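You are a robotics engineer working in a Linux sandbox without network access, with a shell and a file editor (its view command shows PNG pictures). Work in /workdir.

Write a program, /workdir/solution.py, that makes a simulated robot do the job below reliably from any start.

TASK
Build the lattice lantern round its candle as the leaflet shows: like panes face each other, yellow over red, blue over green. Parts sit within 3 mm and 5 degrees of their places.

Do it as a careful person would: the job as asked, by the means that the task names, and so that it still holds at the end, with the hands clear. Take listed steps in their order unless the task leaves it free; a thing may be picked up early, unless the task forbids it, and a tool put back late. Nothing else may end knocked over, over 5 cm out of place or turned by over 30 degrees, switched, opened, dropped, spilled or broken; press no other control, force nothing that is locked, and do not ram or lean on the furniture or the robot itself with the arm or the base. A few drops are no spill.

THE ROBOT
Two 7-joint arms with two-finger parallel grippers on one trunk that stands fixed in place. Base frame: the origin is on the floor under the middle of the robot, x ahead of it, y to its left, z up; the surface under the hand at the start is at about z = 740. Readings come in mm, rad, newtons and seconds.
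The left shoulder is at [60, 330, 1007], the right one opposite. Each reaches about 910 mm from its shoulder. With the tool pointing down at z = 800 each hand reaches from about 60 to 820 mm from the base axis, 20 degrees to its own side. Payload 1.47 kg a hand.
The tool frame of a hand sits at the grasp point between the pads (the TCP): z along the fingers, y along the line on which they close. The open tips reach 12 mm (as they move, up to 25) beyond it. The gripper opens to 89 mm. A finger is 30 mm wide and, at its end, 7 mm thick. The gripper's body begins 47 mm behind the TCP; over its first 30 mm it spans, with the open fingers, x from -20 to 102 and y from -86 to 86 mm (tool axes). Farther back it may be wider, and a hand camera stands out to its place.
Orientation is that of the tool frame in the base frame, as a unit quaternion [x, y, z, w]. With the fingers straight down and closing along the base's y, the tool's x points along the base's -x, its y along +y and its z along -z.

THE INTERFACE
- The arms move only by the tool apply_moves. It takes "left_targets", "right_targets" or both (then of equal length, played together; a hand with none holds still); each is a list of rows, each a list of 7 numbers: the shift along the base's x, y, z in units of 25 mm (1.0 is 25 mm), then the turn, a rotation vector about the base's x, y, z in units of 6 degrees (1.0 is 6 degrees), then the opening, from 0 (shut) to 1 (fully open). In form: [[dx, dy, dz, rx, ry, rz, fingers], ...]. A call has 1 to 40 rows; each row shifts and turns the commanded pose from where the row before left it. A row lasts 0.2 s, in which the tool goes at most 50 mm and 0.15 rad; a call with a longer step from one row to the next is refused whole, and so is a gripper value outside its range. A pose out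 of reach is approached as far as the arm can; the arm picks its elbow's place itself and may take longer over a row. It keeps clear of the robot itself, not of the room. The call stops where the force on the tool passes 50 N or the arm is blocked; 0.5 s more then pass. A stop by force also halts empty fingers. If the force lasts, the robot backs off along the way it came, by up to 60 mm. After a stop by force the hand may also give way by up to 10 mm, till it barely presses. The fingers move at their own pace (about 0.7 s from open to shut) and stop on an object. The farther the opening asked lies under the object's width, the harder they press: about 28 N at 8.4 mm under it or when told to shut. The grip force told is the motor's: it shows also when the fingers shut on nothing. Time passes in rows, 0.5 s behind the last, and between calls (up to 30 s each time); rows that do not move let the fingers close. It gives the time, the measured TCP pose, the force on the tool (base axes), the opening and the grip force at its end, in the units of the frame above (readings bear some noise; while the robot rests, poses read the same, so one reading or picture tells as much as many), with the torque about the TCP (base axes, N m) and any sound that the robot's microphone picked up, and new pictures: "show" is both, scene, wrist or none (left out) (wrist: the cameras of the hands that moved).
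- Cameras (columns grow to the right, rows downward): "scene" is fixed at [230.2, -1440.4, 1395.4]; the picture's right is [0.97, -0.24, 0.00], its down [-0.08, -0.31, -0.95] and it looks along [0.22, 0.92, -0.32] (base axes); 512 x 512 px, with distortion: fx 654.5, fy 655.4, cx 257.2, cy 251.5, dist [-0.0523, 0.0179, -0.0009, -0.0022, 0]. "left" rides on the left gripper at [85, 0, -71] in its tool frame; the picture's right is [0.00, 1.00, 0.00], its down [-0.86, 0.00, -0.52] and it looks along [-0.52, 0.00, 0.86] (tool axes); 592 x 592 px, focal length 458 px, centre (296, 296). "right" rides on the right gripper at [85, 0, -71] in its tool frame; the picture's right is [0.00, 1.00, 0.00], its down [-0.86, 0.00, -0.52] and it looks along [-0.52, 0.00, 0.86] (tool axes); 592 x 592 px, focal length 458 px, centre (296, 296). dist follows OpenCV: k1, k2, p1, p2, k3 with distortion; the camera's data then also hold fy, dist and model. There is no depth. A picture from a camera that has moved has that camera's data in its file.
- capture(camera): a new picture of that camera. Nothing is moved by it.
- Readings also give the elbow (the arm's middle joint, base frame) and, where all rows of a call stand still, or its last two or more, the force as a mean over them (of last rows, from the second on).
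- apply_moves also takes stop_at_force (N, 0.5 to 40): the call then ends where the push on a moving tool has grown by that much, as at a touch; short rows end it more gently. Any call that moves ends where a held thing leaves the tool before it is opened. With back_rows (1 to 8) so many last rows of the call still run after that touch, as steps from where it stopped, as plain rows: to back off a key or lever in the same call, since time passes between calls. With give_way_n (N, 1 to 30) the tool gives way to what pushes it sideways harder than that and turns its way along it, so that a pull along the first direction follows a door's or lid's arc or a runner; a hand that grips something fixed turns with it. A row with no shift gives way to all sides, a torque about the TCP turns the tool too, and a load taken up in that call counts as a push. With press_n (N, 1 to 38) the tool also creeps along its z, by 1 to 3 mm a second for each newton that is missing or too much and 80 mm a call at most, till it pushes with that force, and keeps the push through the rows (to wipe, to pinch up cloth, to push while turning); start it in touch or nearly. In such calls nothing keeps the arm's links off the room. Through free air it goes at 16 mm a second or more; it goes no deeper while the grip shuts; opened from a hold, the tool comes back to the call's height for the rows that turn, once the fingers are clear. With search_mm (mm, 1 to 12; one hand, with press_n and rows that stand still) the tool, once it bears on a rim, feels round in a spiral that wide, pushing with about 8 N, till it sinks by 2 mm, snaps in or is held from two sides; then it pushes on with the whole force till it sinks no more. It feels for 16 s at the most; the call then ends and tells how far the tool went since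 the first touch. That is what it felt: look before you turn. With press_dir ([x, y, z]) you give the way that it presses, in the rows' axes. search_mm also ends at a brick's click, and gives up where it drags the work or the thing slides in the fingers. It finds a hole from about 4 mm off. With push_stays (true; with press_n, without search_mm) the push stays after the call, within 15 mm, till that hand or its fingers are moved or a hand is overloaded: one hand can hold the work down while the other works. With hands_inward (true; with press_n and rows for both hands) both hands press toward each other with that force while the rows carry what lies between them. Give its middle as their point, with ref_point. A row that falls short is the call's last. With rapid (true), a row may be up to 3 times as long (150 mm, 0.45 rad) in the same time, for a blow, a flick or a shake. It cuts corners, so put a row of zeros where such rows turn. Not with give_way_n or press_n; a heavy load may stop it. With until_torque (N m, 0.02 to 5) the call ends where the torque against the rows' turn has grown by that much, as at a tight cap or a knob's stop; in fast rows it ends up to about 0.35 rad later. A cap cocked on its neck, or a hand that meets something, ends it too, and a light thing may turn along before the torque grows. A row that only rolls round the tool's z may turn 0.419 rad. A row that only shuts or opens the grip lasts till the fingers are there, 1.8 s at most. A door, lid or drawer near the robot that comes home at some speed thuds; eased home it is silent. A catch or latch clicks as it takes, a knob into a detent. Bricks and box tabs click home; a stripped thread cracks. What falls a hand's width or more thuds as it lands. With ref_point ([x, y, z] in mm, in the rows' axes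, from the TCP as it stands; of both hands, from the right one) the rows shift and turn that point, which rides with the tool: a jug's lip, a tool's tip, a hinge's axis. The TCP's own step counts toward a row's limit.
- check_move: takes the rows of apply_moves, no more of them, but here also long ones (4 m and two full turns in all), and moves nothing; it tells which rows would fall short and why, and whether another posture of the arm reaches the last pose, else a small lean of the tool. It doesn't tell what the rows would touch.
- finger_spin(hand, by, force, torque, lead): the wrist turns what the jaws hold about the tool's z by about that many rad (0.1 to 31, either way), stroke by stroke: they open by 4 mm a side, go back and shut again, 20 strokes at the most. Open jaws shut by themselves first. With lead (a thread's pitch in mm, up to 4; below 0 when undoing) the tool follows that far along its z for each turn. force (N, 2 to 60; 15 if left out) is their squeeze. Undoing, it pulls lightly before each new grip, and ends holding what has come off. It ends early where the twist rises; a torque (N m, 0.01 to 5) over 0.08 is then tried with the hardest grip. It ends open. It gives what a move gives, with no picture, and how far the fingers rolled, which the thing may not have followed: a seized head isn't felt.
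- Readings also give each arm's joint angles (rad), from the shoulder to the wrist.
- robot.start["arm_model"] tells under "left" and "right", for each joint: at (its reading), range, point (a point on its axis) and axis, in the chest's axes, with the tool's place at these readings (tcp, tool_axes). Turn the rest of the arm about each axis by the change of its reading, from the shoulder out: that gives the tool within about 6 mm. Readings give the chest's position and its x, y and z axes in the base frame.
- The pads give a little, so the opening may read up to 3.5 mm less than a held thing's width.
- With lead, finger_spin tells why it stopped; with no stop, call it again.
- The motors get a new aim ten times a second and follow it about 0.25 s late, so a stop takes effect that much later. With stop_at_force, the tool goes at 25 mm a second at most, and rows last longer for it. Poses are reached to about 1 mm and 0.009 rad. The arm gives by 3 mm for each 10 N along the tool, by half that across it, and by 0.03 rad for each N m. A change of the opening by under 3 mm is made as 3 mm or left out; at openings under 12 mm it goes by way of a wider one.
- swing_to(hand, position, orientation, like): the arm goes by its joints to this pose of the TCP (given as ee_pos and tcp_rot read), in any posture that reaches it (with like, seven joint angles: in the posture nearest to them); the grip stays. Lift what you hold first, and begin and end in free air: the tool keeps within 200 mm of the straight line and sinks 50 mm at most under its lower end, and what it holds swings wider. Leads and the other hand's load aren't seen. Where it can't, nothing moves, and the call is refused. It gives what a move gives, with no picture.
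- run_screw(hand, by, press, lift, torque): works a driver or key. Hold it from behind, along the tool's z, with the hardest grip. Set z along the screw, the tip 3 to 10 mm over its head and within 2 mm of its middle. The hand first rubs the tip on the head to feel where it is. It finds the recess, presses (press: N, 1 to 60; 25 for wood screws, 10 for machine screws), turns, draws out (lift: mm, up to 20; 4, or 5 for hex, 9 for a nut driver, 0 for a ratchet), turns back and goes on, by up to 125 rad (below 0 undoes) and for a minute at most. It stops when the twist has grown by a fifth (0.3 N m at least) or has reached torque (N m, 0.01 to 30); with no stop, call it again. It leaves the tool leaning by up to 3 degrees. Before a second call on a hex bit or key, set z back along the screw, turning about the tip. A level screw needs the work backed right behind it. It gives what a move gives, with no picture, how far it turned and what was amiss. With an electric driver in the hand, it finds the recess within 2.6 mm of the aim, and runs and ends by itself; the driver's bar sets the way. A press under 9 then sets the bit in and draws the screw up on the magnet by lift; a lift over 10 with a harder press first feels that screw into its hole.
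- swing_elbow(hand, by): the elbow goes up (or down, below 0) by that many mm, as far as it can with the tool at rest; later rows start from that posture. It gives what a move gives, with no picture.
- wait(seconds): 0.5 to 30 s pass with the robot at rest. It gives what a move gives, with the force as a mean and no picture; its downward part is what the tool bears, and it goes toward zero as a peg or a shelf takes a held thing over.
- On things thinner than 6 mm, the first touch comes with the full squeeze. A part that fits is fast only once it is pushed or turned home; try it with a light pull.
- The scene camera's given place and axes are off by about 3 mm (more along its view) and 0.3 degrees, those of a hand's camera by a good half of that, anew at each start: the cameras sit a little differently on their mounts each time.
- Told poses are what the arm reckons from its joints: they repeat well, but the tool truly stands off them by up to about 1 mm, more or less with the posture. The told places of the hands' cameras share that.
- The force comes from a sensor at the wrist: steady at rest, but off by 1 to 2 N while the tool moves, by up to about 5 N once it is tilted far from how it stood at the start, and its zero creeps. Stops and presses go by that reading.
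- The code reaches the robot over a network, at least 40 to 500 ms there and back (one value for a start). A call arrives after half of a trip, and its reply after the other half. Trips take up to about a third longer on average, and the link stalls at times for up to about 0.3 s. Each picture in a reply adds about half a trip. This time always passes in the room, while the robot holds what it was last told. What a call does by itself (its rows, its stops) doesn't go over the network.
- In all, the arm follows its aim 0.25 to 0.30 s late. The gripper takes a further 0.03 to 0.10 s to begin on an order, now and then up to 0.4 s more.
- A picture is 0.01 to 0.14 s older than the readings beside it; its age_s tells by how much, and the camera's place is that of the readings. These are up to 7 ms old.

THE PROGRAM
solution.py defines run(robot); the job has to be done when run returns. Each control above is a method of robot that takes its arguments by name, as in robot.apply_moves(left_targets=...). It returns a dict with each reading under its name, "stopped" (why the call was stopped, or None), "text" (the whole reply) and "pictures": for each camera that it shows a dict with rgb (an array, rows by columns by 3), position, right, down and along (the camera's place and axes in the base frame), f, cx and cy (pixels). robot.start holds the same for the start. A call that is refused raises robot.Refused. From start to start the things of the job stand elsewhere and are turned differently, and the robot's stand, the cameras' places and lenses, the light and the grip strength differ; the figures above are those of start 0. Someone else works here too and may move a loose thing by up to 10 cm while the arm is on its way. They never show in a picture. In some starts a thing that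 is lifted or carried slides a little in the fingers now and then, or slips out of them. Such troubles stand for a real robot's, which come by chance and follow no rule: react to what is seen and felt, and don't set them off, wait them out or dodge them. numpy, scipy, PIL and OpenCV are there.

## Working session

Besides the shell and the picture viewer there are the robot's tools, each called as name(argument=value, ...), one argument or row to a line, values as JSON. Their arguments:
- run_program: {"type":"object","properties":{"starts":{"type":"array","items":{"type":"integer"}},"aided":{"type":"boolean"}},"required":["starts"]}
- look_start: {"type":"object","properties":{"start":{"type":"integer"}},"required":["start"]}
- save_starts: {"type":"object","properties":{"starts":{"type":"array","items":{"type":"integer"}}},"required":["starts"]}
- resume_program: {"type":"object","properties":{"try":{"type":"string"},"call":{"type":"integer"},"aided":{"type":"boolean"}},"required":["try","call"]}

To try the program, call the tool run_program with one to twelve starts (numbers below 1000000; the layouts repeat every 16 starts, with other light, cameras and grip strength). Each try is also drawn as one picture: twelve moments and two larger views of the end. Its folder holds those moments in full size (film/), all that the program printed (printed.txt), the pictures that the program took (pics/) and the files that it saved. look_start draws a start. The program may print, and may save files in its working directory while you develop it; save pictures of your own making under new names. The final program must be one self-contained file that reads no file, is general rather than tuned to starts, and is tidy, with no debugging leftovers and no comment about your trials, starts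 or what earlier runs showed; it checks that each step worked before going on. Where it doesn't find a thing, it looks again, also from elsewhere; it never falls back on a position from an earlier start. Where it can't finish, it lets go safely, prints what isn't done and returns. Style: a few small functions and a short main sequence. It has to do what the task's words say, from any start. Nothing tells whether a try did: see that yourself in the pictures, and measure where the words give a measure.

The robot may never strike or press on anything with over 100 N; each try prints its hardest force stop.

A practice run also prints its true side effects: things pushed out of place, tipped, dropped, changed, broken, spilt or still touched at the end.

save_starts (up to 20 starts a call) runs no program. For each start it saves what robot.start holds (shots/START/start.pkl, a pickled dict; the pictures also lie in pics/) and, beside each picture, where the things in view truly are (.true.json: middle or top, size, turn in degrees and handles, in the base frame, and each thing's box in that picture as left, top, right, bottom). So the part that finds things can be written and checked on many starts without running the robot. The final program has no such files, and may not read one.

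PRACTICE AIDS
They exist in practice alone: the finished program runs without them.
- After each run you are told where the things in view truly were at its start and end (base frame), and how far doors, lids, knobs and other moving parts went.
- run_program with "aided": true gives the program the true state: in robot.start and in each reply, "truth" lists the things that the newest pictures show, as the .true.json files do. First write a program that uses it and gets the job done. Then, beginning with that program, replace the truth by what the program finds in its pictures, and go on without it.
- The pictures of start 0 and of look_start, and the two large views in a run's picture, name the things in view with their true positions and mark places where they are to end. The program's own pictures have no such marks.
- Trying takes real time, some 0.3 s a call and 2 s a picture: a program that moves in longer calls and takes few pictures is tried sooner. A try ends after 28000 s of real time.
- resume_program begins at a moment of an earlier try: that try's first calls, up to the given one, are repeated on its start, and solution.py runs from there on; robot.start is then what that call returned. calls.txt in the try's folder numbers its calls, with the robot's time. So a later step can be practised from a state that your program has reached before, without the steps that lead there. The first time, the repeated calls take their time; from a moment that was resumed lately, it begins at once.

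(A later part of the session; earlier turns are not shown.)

View /tmp/o.png

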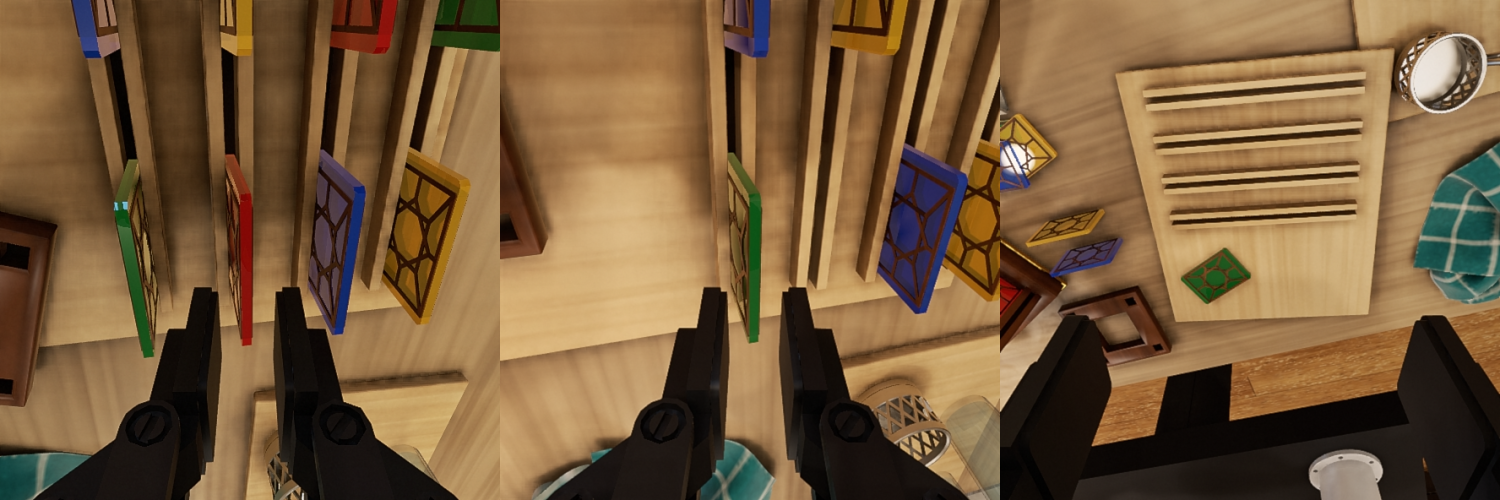

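```bash
cd /workdir && wc -l dev/p*.py && cat dev/p1_shapes.py dev/p2_fit.py
```

```text
  220 dev/p1_shapes.py
  191 dev/p2_fit.py
  106 dev/p3_parts.py
  149 dev/p4_find.py
  231 dev/p5_arm.py
  211 dev/p6_bench.py
  385 dev/p7_job.py
    9 dev/prep.py
  138 dev/proto.py
 1640 total
"""Builds the lattice lantern round its candle, in the order of the leaflet.

Things are found by their colours in the hand cameras' pictures and measured by
fitting their edges. Lengths are in mm and angles in degrees; a pose is a 4 x 4
matrix in the robot's base frame.
"""
import itertools
from contextlib import suppress
from dataclasses import dataclass

import cv2
import numpy as np
from scipy.spatial import ConvexHull
from scipy.spatial.transform import Rotation

X, Y, Z = np.eye(3)


# ------------------------------------------------------------------ geometry

def shift(*offset):
    pose = np.eye(4)
    pose[:3, 3] = np.ravel(offset)
    return pose


def lifted(pose, height):
    return shift(0, 0, height) @ pose


def turn(axis, degrees=1.0):
    pose = np.eye(4)
    pose[:3, :3] = cv2.Rodrigues(np.radians(np.asarray(axis, float) * degrees))[0]
    return pose


def inv(pose):
    return np.linalg.inv(pose)


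def pos(pose):
    return pose[:3, 3].copy()


def carry(pose, points):
    return points @ pose[:3, :3].T + pose[:3, 3]


def rotvec(pose):
    return Rotation.from_matrix(pose[:3, :3]).as_rotvec(degrees=True)


def length(vectors):
    return np.linalg.norm(vectors, axis=-1)


def unit(vectors):
    return vectors / np.maximum(length(vectors), 1e-9)[..., None]


def heading(vector):
    return np.degrees(np.arctan2(vector[1], vector[0]))


def angle(a, b):
    return np.degrees(np.arccos(np.clip(unit(a) @ unit(b), -1, 1)))


def wrap(degrees, period=360):
    return (degrees + period / 2) % period - period / 2


def nudge(x):
    """The pose given by a shift x[:3] and a rotation vector x[3:6]."""
    pose = turn(x[3:6])
    pose[:3, 3] = x[:3]
    return pose


def about(frame, change):
    """A change that is given in a frame, as seen from the base frame."""
    return frame @ change @ inv(frame)


def difference(a, b):
    """How far two poses lie apart, in mm and in degrees."""
    return length(pos(a) - pos(b)), length(rotvec(inv(a) @ b))


class Boxes:
    """Oriented boxes, each with a middle, three axes (rows) and half sizes."""

    def __init__(self, middles=(), axes=(), halves=()):
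        self.middles = np.reshape(middles, (-1, 3))
        self.axes = np.reshape(axes, (-1, 3, 3))
        self.halves = np.reshape(halves, (-1, 3))

    @staticmethod
    def around(*pieces):
        low = np.array([p.min(0) for p in pieces])
        high = np.array([p.max(0) for p in pieces])
        return Boxes((low + high) / 2, [np.eye(3)] * len(pieces), (high - low) / 2)

    def at(self, pose):
        return Boxes(carry(pose, self.middles), self.axes @ pose[:3, :3].T, self.halves)

    def __add__(self, other):
        return Boxes(np.vstack([self.middles, other.middles]), np.vstack([self.axes, other.axes]),
                     np.vstack([self.halves, other.halves]))

    def corners(self):
        return self.middles[:, None] + (box(1, 1, 1) * self.halves[:, None]) @ self.axes

    def gap(self, other):
        """The least clearance to other boxes; below 0 where they overlap."""
        if not len(self.middles) or not len(other.middles):
            return np.inf
        a, b = np.broadcast_arrays(self.axes[:, None], other.axes[None])
        crossed = np.cross(a[..., None, :], b[..., None, :, :]).reshape(*a.shape[:2], 9, 3)
        ways = unit(np.concatenate([a, b, crossed + 1e-6], 2)).swapaxes(2, 3)
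        apart = np.abs((self.middles[:, None] - other.middles)[:, :, None] @ ways)
        apart -= self.halves[:, None, None] @ np.abs(a @ ways)
        apart -= other.halves[None, :, None] @ np.abs(b @ ways)
        return apart.max(3).min()

    def hide(self, points, eye, margin=0.0):
        """Which points the boxes hide from an eye."""
        origin = np.einsum("bij,bj->bi", self.axes, eye - self.middles)[..., None]
        rays = self.axes @ (points - eye).T + 1e-9
        half = (self.halves + margin)[..., None] * np.sign(rays)
        enter, leave = ((-half - origin) / rays).max(1), ((half - origin) / rays).min(1)
        return ((enter < leave) & (enter < 1) & (enter > 0)).any(0)


# -------------------------------------------------------------------- shapes

def box(x, y, z):
    """Corners of a box; a single number stands for a span from minus to plus."""
    spans = [(-s, s) if np.isscalar(s) else s for s in (x, y, z)]
    return np.array(list(itertools.product(*spans)), float)


def hull(*pieces):
    return np.vstack(pieces)


def round_piece(*profile, sides=24):
    """Corners of a turned piece, from pairs of radius and height."""
    turns = np.arange(sides) * 2 * np.pi / sides
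    return np.array([[r * np.cos(t), r * np.sin(t), z] for r, z in profile for t in turns])


def fourfold(piece):
    return [carry(turn(Z, 90 * k), piece).round(6) for k in range(4)]


class Shape:
    """A rigid thing made of convex pieces, with points along its edges.

    Marks are further pieces whose edges show but which hide nothing. Bulk is a
    rougher outline, for keeping clear of the thing.
    """

    def __init__(self, *pieces, marks=(), bulk=None):
        hulls = [ConvexHull(p) for p in pieces]
        planes = [np.unique(h.equations.round(5), axis=0) for h in hulls]
        self.planes = np.vstack(planes)
        self.firsts = np.cumsum([0] + [len(p) for p in planes[:-1]])
        self.corners = np.vstack(pieces)
        self.bulk = Boxes.around(*(bulk or [self.corners]))
        edges = np.vstack([self.edge_points(h) for h in hulls])
        edges = np.vstack([edges[self.exposed(edges)]] + [self.mark_points(m) for m in marks])
        self.points, self.tangents, self.face_a, self.face_b = edges.swapaxes(0, 1)
        self.sharp = (self.face_a * self.face_b).sum(1) < 0.9
        cloud = np.random.default_rng(0).uniform(self.corners.min(0), self.corners.max(0), (3000, 3))
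        self.filling = cloud[self.contains(cloud, 0.7)][:150]

    @staticmethod
    def spread(start, end, face_a, face_b):
        size = length(end - start)
        count = int(1.6 * np.sqrt(size) - 1)
        return [[start + (end - start) * (k + 0.5) / count, (end - start) / size, face_a, face_b]
                for k in range(count)]

    def edge_points(self, convex):
        normals, found = convex.equations[:, :3], []
        for i, k in np.ndindex(convex.neighbors.shape):
            j = convex.neighbors[i, k]
            if j > i and normals[i] @ normals[j] < 0.9999:
                ends = convex.points[np.delete(convex.simplices[i], k)]
                found += self.spread(*ends, normals[i], normals[j])
        return np.reshape(found, (-1, 4, 3))

    def mark_points(self, loop):
        found = []
        for start, end in zip(loop, np.roll(loop, 1, 0)):
            outward = unit((start + end) / 2 - loop.mean(0))
            found += self.spread(start, end, Z, unit(Z - outward))
        return np.reshape(found, (-1, 4, 3))

    def exposed(self, edges):
        """Which edge points have both of their faces in the open."""
        points, _, a, b = edges.swapaxes(0, 1)
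        cosine = (a * b).sum(1, keepdims=True)
        return ~(self.contains(points + 0.05 * a + 0.2 * unit(a * cosine - b))
                 | self.contains(points + 0.05 * b + 0.2 * unit(b * cosine - a)))

    def contains(self, points, depth=0.0):
        heights = points @ self.planes[:, :3].T + self.planes[:, 3]
        return (np.maximum.reduceat(heights, self.firsts, 1) < -depth).any(1)

    def hit(self, points, ways):
        """Which rays, from these points along these ways, meet the shape."""
        slopes = ways @ self.planes[:, :3].T + 1e-9
        reach = -(points @ self.planes[:, :3].T + self.planes[:, 3] + 0.02) / slopes
        enter = np.maximum.reduceat(np.where(slopes < 0, reach, 0), self.firsts, 1)
        leave = np.minimum.reduceat(np.where(slopes > 0, reach, np.inf), self.firsts, 1)
        return (np.maximum(enter, 0) < leave).any(1)


# ------------------------------------------------------------------ pictures

def ramp(values, low, high):
    return np.clip((values - low) / (high - low), 0, 1)


def tints(rgb):
    """Red and blue against green, and the brightness, all as logarithms."""
    red, green, blue = cv2.split(np.log(cv2.GaussianBlur(np.float32(rgb), (0, 0), 0.7) + 8))
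    return np.dstack([red - green, blue - green, green])


# How much a pixel looks like each material, from its tints less those of the table.
COLOURS = {
    "wood": lambda r, b, v: ramp(r + b / 2, 0.06, 0.14) * ramp(r, 0.0, 0.1) * ramp(r, 0.95, 0.7),
    "red": lambda r, b, v: ramp(r + b / 2, 0.3, 0.7) * ramp(r, 0.2, 0.4),
    "green": lambda r, b, v: ramp(r + b / 2, -0.1, -0.35) * ramp(r, -0.03, -0.15) * ramp(b, 0.25, 0.1),
    "blue": lambda r, b, v: ramp(b + r, 0.25, 0.5) * ramp(b, 0.2, 0.5) * ramp(v, -2.2, -1.8),
    "yellow": lambda r, b, v: ramp(r + b / 2, -0.08, -0.16) * ramp(b, -0.1, -0.3) * ramp(r, -0.35, -0.2),
    "white": lambda r, b, v: ramp(b - r, 0.15, 0.28) * ramp(b, 0.6, 0.45) * ramp(r, -0.5, -0.35) * ramp(v, -0.7, -0.35),
    "black": lambda r, b, v: ramp(v, -0.6, -1.2),
    "table": lambda r, b, v: ramp(abs(r + b / 2), 0.1, 0.06) * ramp(abs(b - 0.03), 0.28, 0.2) * ramp(v, -0.6, -0.4),
}


class View:
    """A picture from a hand's camera, with the tool's pose and the hands in it."""

    def __init__(self, picture, camera, hands):
        self.rgb = np.asarray(picture["rgb"], np.uint8)
        self.camera = camera
        self.told_tool = camera_pose(picture) @ inv(camera.told_mount)
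        self.focal = picture["f"]
        self.centre = np.array([picture["cx"], picture["cy"]]) - 0.5
        self.hands = hands
        self.smooth = cv2.GaussianBlur(np.float32(self.rgb), (0, 0), 0.6)
        self.masks = {}

    @property
    def tool(self):
        return shift(self.camera.offset) @ self.told_tool

    @property
    def pose(self):
        return self.tool @ self.camera.mount

    def mask(self, colour):
        if colour not in self.masks:
            self.masks[colour] = np.float32(COLOURS[colour](*cv2.split(tints(self.rgb) - self.camera.table_tint)))
        return self.masks[colour]

    def pixels(self, seen):
        """Pixels of points that are given in the camera's frame."""
        return seen[..., :2] / np.maximum(seen[..., 2:], 1e-3) * self.focal + self.centre

    def project(self, points):
        return self.pixels(carry(inv(self.pose), points))

    def shows(self, points, blockers):
        pixels = self.project(points)
        shown = ((pixels > 3) & (pixels < np.array(self.rgb.shape[1::-1]) - 4)).all(1)
        shown[shown] = ~blockers.hide(points[shown], pos(self.pose), 0.3)
        return shown

    def uncovered(self, boxes):
        """A mask of the pixels that none of the boxes falls on."""
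        free = np.ones(self.rgb.shape[:2], np.float32)
        for corners in carry(inv(self.pose), boxes.corners()):
            if corners[:, 2].min() > 1:
                cv2.fillConvexPoly(free, cv2.convexHull(np.int32(self.pixels(corners))), 0)
        return free


def camera_pose(picture):
    pose = shift(picture["position"])
    pose[:3, :3] = Rotation.from_matrix(np.transpose([picture[k] for k in ("right", "down", "along")])).as_matrix()
    return pose


def sample(image, pixels):
    pixels = np.float32(np.clip(pixels, -1, 2000))
    return cv2.remap(image, pixels[..., 0], pixels[..., 1], cv2.INTER_LINEAR, borderMode=cv2.BORDER_REPLICATE)


# ------------------------------------------------------------- fitting edges

class Trace:
    """The edges that a picture shows near those which a shape should have there."""

    def __init__(self, view, shape, colour, seen, blockers, radius):
        self.view = view
        self.points, self.normals, self.outline = self.visible_edges(shape, seen, blockers)
        self.origins = view.pixels(carry(seen, self.points))
        self.offsets = self.strengths = np.zeros((0, 1))
        if len(self.points):
            self.search(colour, radius)

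    def visible_edges(self, shape, seen, blockers):
        eye = pos(inv(seen))
        sight = unit(eye - shape.points)
        facing = np.array([(shape.face_a * sight).sum(1), (shape.face_b * sight).sum(1)])
        contour = facing[0] * facing[1] <= 0
        keep = np.flatnonzero(contour | (shape.sharp & (facing.min(0) > 0.1)))
        keep = keep[~shape.hit(shape.points[keep], sight[keep])]
        keep = keep[self.view.shows(carry(self.view.pose @ seen, shape.points[keep]), blockers)]
        points, sight, tangents = shape.points[keep], sight[keep], shape.tangents[keep]
        outward = unit(np.cross(sight, tangents))
        outward *= np.where((outward * (shape.face_a + shape.face_b)[keep]).sum(1) < 0, -1, 1)[:, None]
        outline = contour[keep] & ~shape.hit(points + 0.3 * outward + 200 * sight, -sight)
        here, along, beside = (self.view.pixels(carry(seen, points + way)) for way in (0, tangents, outward))
        normals = unit(along - here) @ [[0, 1], [-1, 0]]
        return points, normals * np.sign((normals * (beside - here)).sum(1))[:, None], outline

    def search(self, colour, radius):
        """Finds the steps in colour across each edge; on the outline, those that leave the material count most."""
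        steps = np.arange(-radius - 3, radius + 3.1, 0.5)
        lines = self.origins[:, None] + steps[:, None] * self.normals[:, None]
        sideways = (self.normals @ [[0, 1], [-1, 0]])[:, None]
        profile = sum(sample(self.view.smooth, lines + k * sideways) for k in (-1.5, 0, 1.5)) / 3
        slope = length(np.roll(profile, -1, 1) - np.roll(profile, 1, 1))
        before, after = np.roll(slope, 1, 1), np.roll(slope, -1, 1)
        offsets = steps + 0.25 * (after - before) / np.maximum(2 * slope - before - after, 1e-6)
        strengths = slope ** 2 / (slope ** 2 + 7 ** 2) * ((slope > before) & (slope >= after))
        mask = sample(self.view.mask(colour), lines)
        leaving = sum(np.roll(mask, k, 1) - np.roll(mask, -k, 1) for k in (2, 4, 6)) / 3
        leaving = np.maximum(leaving, 0) * slope / cv2.dilate(slope + 1e-6, np.ones((1, 13)))
        strengths *= 0.25 + 0.75 * self.outline[:, None] * leaving
        best = 6 + np.argsort(-strengths[:, 6:-6], 1)[:, :4]
        self.offsets, self.strengths = (np.take_along_axis(a, best, 1) for a in (offsets, strengths))

    def across(self, seen):
        return ((self.view.pixels(carry(seen, self.points)) - self.origins) * self.normals).sum(1)

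    def match(self, seen, width):
        """For each point, the way to the likeliest edge in pixels, and its weight."""
        errors = self.offsets - self.across(seen)[:, None]
        weights = self.strengths * np.exp(-0.5 * np.minimum((errors / width) ** 2, 50))
        best = np.arange(len(errors)), weights.argmax(1)
        return np.clip(errors[best], -50, 50), weights[best]


def align(sights, leeway, radii):
    """The parameters with which shapes lie best on their edges in the pictures.

    A sight is a view, a shape, its colour, what may hide it, and a function from the
    parameters to the shape's pose in the camera's frame. Leeway tells how far each
    parameter is likely to lie from 0.
    """
    leeway = np.asarray(leeway, float)
    x, probes = np.zeros(len(leeway)), 0.01 * np.eye(len(leeway))
    for radius in radii:
        traces = []
        for view, shape, colour, blockers, seen in sights:
            trace = Trace(view, shape, colour, seen(x), blockers, radius)
            traces.append((trace, seen, np.array([trace.across(seen(x + p)) for p in probes]) / 0.01))
        for width in radius * np.array([0.6, 0.5, 0.4, 0.3, 0.3]):
            normal, pull = np.diag(leeway ** -2), -x / leeway ** 2
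            for trace, seen, slopes in traces:
                errors, weights = trace.match(seen(x), width)
                weighted = slopes * weights * np.where(trace.outline, 1, min(1, 3 / radius)) / (1 + width ** 2)
                normal, pull = normal + weighted @ slopes.T, pull + weighted @ errors
            x = x + np.linalg.solve(normal, pull)
    return x


def sights_of(views, kind, pose, frame, blockers):
    """Sights of a part whose parameters are shifts along, and turns about, the axes of frame."""
    tail = inv(frame) @ pose
    return [(view, kind.shape, kind.colour, blockers + view.hands,
             lambda x, head=inv(view.pose) @ frame: head @ nudge(x) @ tail) for view in views]


def fit(views, kind, pose, frame, leeway, blockers, radii):
    """Refines a part's pose. Leeway is given along and about the axes of frame."""
    return about(frame, nudge(align(sights_of(views, kind, pose, frame, blockers), leeway, radii))) @ pose


def agreement(views, *pieces):
    """How well the pictures show some pieces, by edges and colour, from 0 to 1.

    A piece is a kind of part, its pose and what may hide it.
    """
    edges, filling = [np.zeros(4)], [np.zeros(4)]
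    for view, (kind, pose, blockers) in itertools.product(views, pieces):
        seen, hiding, inside = inv(view.pose) @ pose, blockers + view.hands, carry(pose, kind.shape.filling)
        trace = Trace(view, kind.shape, kind.colour, seen, hiding, 3)
        edges.append(trace.match(seen, 1.0)[1] * np.where(trace.outline, 1, 3))
        filling.append(sample(view.mask(kind.colour), view.project(inside)[None])[0][view.shows(inside, hiding)])
    return np.sqrt(np.concatenate(edges)).mean() * ramp(np.concatenate(filling).mean(), 0.0, 0.45)
```

```bash
cd /workdir && cat dev/p3_parts.py dev/p4_find.py
```

```text
# ----------------------------------------------------------------- the parts

TABLE = 740.0
PITCH = 40.0
UPRIGHT, ON_SIDE = np.eye(4), turn(X, 90)


def spins(count, flips=False):
    return [turn(Z, 360 * k / count) @ turn(X, 180 * f) for f in range(1 + flips) for k in range(count)]


def rocked(degrees):
    """The pose of a pane that leans in its slot."""
    return about(shift(0, 0, -22), turn(X, degrees))


def sockets(half, height):
    return fourfold(np.array([[1, 1, 0], [-1, 1, 0], [-1, -1, 0], [1, -1, 0]]) * half + [PITCH, PITCH, height])


def base_shape():
    ring = round_piece((19.5, 0), (19.5, 9))
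    return Shape(box(62, 62, (-24.5, 0)), box(64, 64, (-28, -24.51)), ring, marks=sockets(5.3, 0.05),
                 bulk=[box(63, 63, (-28, 0)), ring])


def post_shape():
    core = hull(box(5, 5, 65.5), box(3.7, 3.7, 68.5))
    corner = hull(box((2.5, 10), (2.5, 10), (-52, 53)), box((4.2, 10), (4.2, 10), (-55.5, 56.5)))
    return Shape(core, *fourfold(corner), bulk=[core, box(10, 10, (-55.5, 56.5))])


def frame_shape():
    bars = fourfold(box((-53, 28), (28, 53), (-6, 7)))
    return Shape(*bars, marks=sockets(5.6, 7.05), bulk=bars)


def roof_shape():
    plug, knob = box(26, 26, (-9.5, 0)), round_piece((10.3, 32), (10.3, 47), (5.5, 52), sides=16)
    return Shape(plug, hull(box(50, 50, (0, 2.7)), box(9, 9, (0, 26.5))), knob,
                 bulk=[plug, box(50, 50, (0, 8)), box(41, 41, (8, 16)), box(27, 27, (16, 26)), knob])


@dataclass(eq=False)
class Kind:
    """A kind of part.

    Likenesses are the turns that leave it as it is. Rests are the ways it may lie:
    how it is tipped, after how much of a turn it looks the same again, and at which
    share of its height it shows best. Lookalikes are turns that are easily missed.
    """
    name: str
    colour: str
    shape: Shape
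    likenesses: list
    rests: list
    lookalikes: tuple = ()


PANE_SHAPE = Shape(hull(box(34.5, 2, 22), box(32.5, 2, 24)))
RAIL_SHAPE = Shape(box(28.5, 6, 7), hull(box(34.5, 2, 5), box(32.5, 2, 7)))

BASE = Kind("base", "wood", base_shape(), spins(4), [(UPRIGHT, 90, 0.7)])
CANDLE = Kind("candle", "white", Shape(round_piece((15, -21), (15, 22))), spins(24),
              [(UPRIGHT, 1, 0.97), (ON_SIDE, 180, 0.6)])
POST = Kind("post", "wood", post_shape(), spins(4, True), [(UPRIGHT, 90, 0.8), (ON_SIDE, 180, 0.8)],
            (turn(Z, 30), turn(Z, -30)))
RAIL = Kind("rail", "wood", RAIL_SHAPE, spins(2, True), [(UPRIGHT, 180, 0.6)], (ON_SIDE,))
FRAME = Kind("top frame", "wood", frame_shape(), spins(4, True), [(UPRIGHT, 90, 0.9)])
ROOF = Kind("roof", "yellow", roof_shape(), spins(4), [(UPRIGHT, 90, 0.2)])
RED, GREEN, BLUE, YELLOW = PANES = [
    Kind(f"{colour} pane", colour, PANE_SHAPE, spins(2, True), [(UPRIGHT, 180, 0.95), (ON_SIDE, 180, 0.9)],
         (rocked(8), rocked(-8)))
    for colour in ("red", "green", "blue", "yellow")]


@dataclass(eq=False)
class Part:
    kind: Kind
    pose: np.ndarray

    @property
    def bulk(self):
        return self.kind.shape.bulk.at(self.pose)


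def bulk_of(parts):
    return sum((part.bulk for part in parts), Boxes())


def wall(kind, sides, height):
    return [Part(kind, turn(Z, 90 * side) @ shift(0, PITCH, height)) for side in sides]


# The steps of the leaflet: each part with its place, from the middle of the base's top.
STEPS = [
    [Part(CANDLE, shift(0, 0, 22.5))],
    [Part(POST, spin @ shift(PITCH, PITCH, 55.5)) for spin in spins(4)],
    wall(RED, (0, 2), 24) + wall(GREEN, (1, 3), 24),
    wall(RAIL, (0, 2, 1, 3), 55),
    wall(BLUE, (1, 3), 86) + wall(YELLOW, (0, 2), 86),
    [Part(FRAME, shift(0, 0, 119.5))],
    [Part(ROOF, shift(0, 0, 126.5))],
]


# ------------------------------------------------------------ finding things

SEEN, LIKELY, SURE = 0.3, 0.36, 0.48
CELL = 2.0
MAP_CORNER, MAP_SIZE = np.array([220.0, -700.0]), (380, 700)


def colour_map(views, colour, height, blockers=Boxes()):
    """How well the pictures agree, for each cell of a level plane, that the colour is there."""
    plane = np.array([[CELL, 0, MAP_CORNER[0]], [0, CELL, MAP_CORNER[1]], [0, 0, height], [0, 0, 1]])
    sums = 0
    for view in views:
        lens = np.array([[view.focal, 0, view.centre[0], 0], [0, view.focal, view.centre[1], 0], [0, 0, 1, 0]])
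        free = view.uncovered(blockers + view.hands)
        sums = sums + cv2.warpPerspective(np.dstack([view.mask(colour) * free, free]), lens @ inv(view.pose) @ plane,
                                          MAP_SIZE, flags=cv2.INTER_LINEAR | cv2.WARP_INVERSE_MAP)
    return (sums[..., 0] / (sums[..., 1] + 0.7)) ** 2


def widest_patch(votes):
    """The connected patch of a map that stretches farthest from left to right."""
    cells = cv2.morphologyEx(np.uint8(votes > 0.25), cv2.MORPH_OPEN, np.ones((3, 3)))
    count, labels, sizes, _ = cv2.connectedComponentsWithStats(cells)
    return labels == max(range(1, count), key=lambda label: sizes[label, cv2.CC_STAT_HEIGHT], default=-1)


def find_table(views):
    """Maps of how far each cell lies inside the table's edge, and how far from anything on the table."""
    def inside(cells):
        return CELL * (cv2.distanceTransform(cells, cv2.DIST_L2, 3) - cv2.distanceTransform(1 - cells, cv2.DIST_L2, 3))

    bare = cv2.morphologyEx(np.uint8(colour_map(views, "table", TABLE) > 0.4), cv2.MORPH_OPEN, np.ones((15, 15)))
    return inside(cv2.fillConvexPoly(bare.copy(), cv2.convexHull(cv2.findNonZero(bare)), 1)), inside(bare)


def find_leaflet(views):
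    """The room that the leaning leaflet takes, from the white line of its foot."""
    between_arms = np.abs(MAP_CORNER[1] + CELL * np.arange(MAP_SIZE[1]))[:, None] < 520
    sheet = widest_patch(colour_map(views, "white", TABLE + 8) * between_arms)
    rows = np.flatnonzero(sheet.any(1))
    if len(rows) * CELL < 200:
        return Boxes()
    front = np.column_stack([MAP_CORNER + CELL * np.column_stack([sheet[rows].argmax(1), rows]), 0 * rows])
    lines = [shift(a) @ turn(Z, heading(b - a) - 90) for a, b in itertools.combinations(front[::8], 2)]
    line = max(lines, key=lambda line: (np.abs(carry(inv(line), front)[:, 0]) < 5).sum())
    across, along, _ = carry(inv(line), front).T
    middle = np.median(along[np.abs(across) < 5])
    return Boxes.around(box((-12, 30), 235, (-10, 310))).at(line @ shift(0, middle, TABLE + 8) @ turn(Y, 32))


def read_map(cells, point):
    return sample(cells, (point[None, None, :2] - MAP_CORNER) / CELL).item()


def disc(point, radius):
    """A map that is 1 near a point and 0 elsewhere."""
    cell = np.int32((point[:2] - MAP_CORNER) / CELL).tolist()
    return cv2.circle(np.zeros(MAP_SIZE[::-1], np.float32), cell, int(radius / CELL), 1, -1)


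def stencil(shape, pose, height):
    """The shape's section at a height, less a border round it."""
    reach = int(length(shape.corners).max() / CELL) + 6
    y, x = np.mgrid[-reach:reach + 1, -reach:reach + 1] * CELL
    cells = np.column_stack([x.ravel(), y.ravel(), np.full(x.size, height)])
    inside = np.float32(shape.contains(carry(inv(pose), cells), -0.8)).reshape(x.shape)
    border = cv2.dilate(inside, np.ones((11, 11))) - cv2.dilate(inside, np.ones((3, 3)))
    return inside / inside.sum() - border / border.sum()


def guesses(views, kind, count, blockers, where, ground=TABLE + 7):
    """The likeliest poses of parts that rest near the height of ground, each with its score."""
    for rest, period, share in kind.rests:
        heights = carry(rest, kind.shape.corners)[:, 2]
        rest, level = shift(0, 0, ground - heights.min()) @ rest, ground + share * np.ptp(heights)
        votes = colour_map(views, kind.colour, level, blockers)
        poses = [turn(Z, yaw) @ rest for yaw in range(0, period, 6)]
        scores = np.array([cv2.filter2D(votes, -1, stencil(kind.shape, pose, level)) for pose in poses])
        best = scores.max(0) * where
        for _ in range(count):
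            _, score, _, (column, row) = cv2.minMaxLoc(best)
            if score > 0.08:
                place = shift(*(MAP_CORNER + [CELL * column, CELL * row]), 0)
                yield place @ poses[scores[:, row, column].argmax()], score
            cv2.circle(best, (column, row), 14, 0, -1)


def levelled(pose):
    """The pose with its most nearly vertical axis made vertical."""
    axis = max((sign * axis for axis in pose[:3, :3].T for sign in (1, -1)), key=lambda axis: axis[2])
    return about(shift(pos(pose)), turn(unit(np.cross(axis, Z)), angle(axis, Z))) @ pose


def measure(views, kind, starts, blockers):
    """The pose, near one of the starts, that agrees best with the pictures, and how well it does."""
    results, leeway = [], [4, 4, 4, 5, 5, 0.01 if kind is CANDLE else 5]
    for start in starts:
        rough = fit(views, kind, start, start, leeway, blockers, (10, 7, 5))
        for pose in [start] + [rough @ other for other in [UPRIGHT, *kind.lookalikes]]:
            pose = fit(views, kind, pose, pose, leeway, blockers, (5, 3, 2))
            if difference(pose, levelled(pose))[1] < 3:
                pose = fit(views, kind, levelled(pose), shift(pos(pose)), [2, 2, 2, 0.01, 0.01, 1], blockers, (2,))
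            results.append((pose, agreement(views, (kind, pose, blockers))))
    return max(results, key=lambda result: result[1])


def search(views, kind, starts, blockers, rounds):
    """As measure, but also tries the best pose so far tipped at random about its corners."""
    random = np.random.default_rng(len(views))
    best = measure(views, kind, starts, blockers)
    for size in (6, 12, 25) * rounds:
        pivot = shift(random.choice(kind.shape.corners))
        start = best[0] @ about(pivot, turn(random.choice([X, X, Y, Z]), random.normal(0, size)))
        start = shift(random.normal(0, size / 4, 3) * [0.5, 0.5, 1]) @ start
        best = max(best, measure(views, kind, [start], blockers), key=lambda result: result[1])
    return best


def find(views, kind, count, blockers, where, ground=TABLE + 7):
    """Up to so many parts of a kind, the clearest first. If too few are clear, it searches harder."""
    candidates = list(guesses(views, kind, count + 2, blockers, where, ground))
    for rounds in (0, 4):
        results, scores = [], {}
        for guess, likelihood in candidates:
            near = [view for view in views if view.shows(carry(guess, kind.shape.filling), view.hands).mean() > 0.4]
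            results.append((*search(near, kind, [guess], blockers, rounds), likelihood))
        for pose, score, _ in sorted(results, key=lambda result: -result[1] * result[2] ** 0.4):
            part = Part(kind, pose)
            if score > SEEN and len(scores) < count and part.bulk.gap(blockers + bulk_of(scores)) > -3:
                scores[part] = score
        if sum(score > SURE for score in scores.values()) == count:
            break
    return list(scores)


def wick_contrast(views, pose, blockers):
    """How clearly a thin line stands out from the top of a candle at this pose."""
    wick, contrasts = np.outer([23.5, 24.5, 25.5, 26.5], Z), [0.0]
    for view in views:
        hidden = CANDLE.shape.hit(wick, unit(pos(inv(pose) @ view.pose) - wick)).any()
        if not hidden and view.shows(carry(pose, wick), blockers + view.hands).all():
            pixels = view.project(carry(pose, wick))
            across = unit(pixels[-1] - pixels[0]) @ [[0, 1], [-1, 0]] * view.focal / length(pos(view.pose) - pos(pose))
            profile = sample(view.smooth, pixels[:, None] + np.outer(np.arange(-3, 3.1, 0.25), across)).mean(0)
            left, right = profile[6:-6] - profile[:-12], profile[6:-6] - profile[12:]
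            contrasts.append((np.minimum(abs(left), abs(right)) * (left * right > 0)).sum(1).max())
    return max(contrasts)
```

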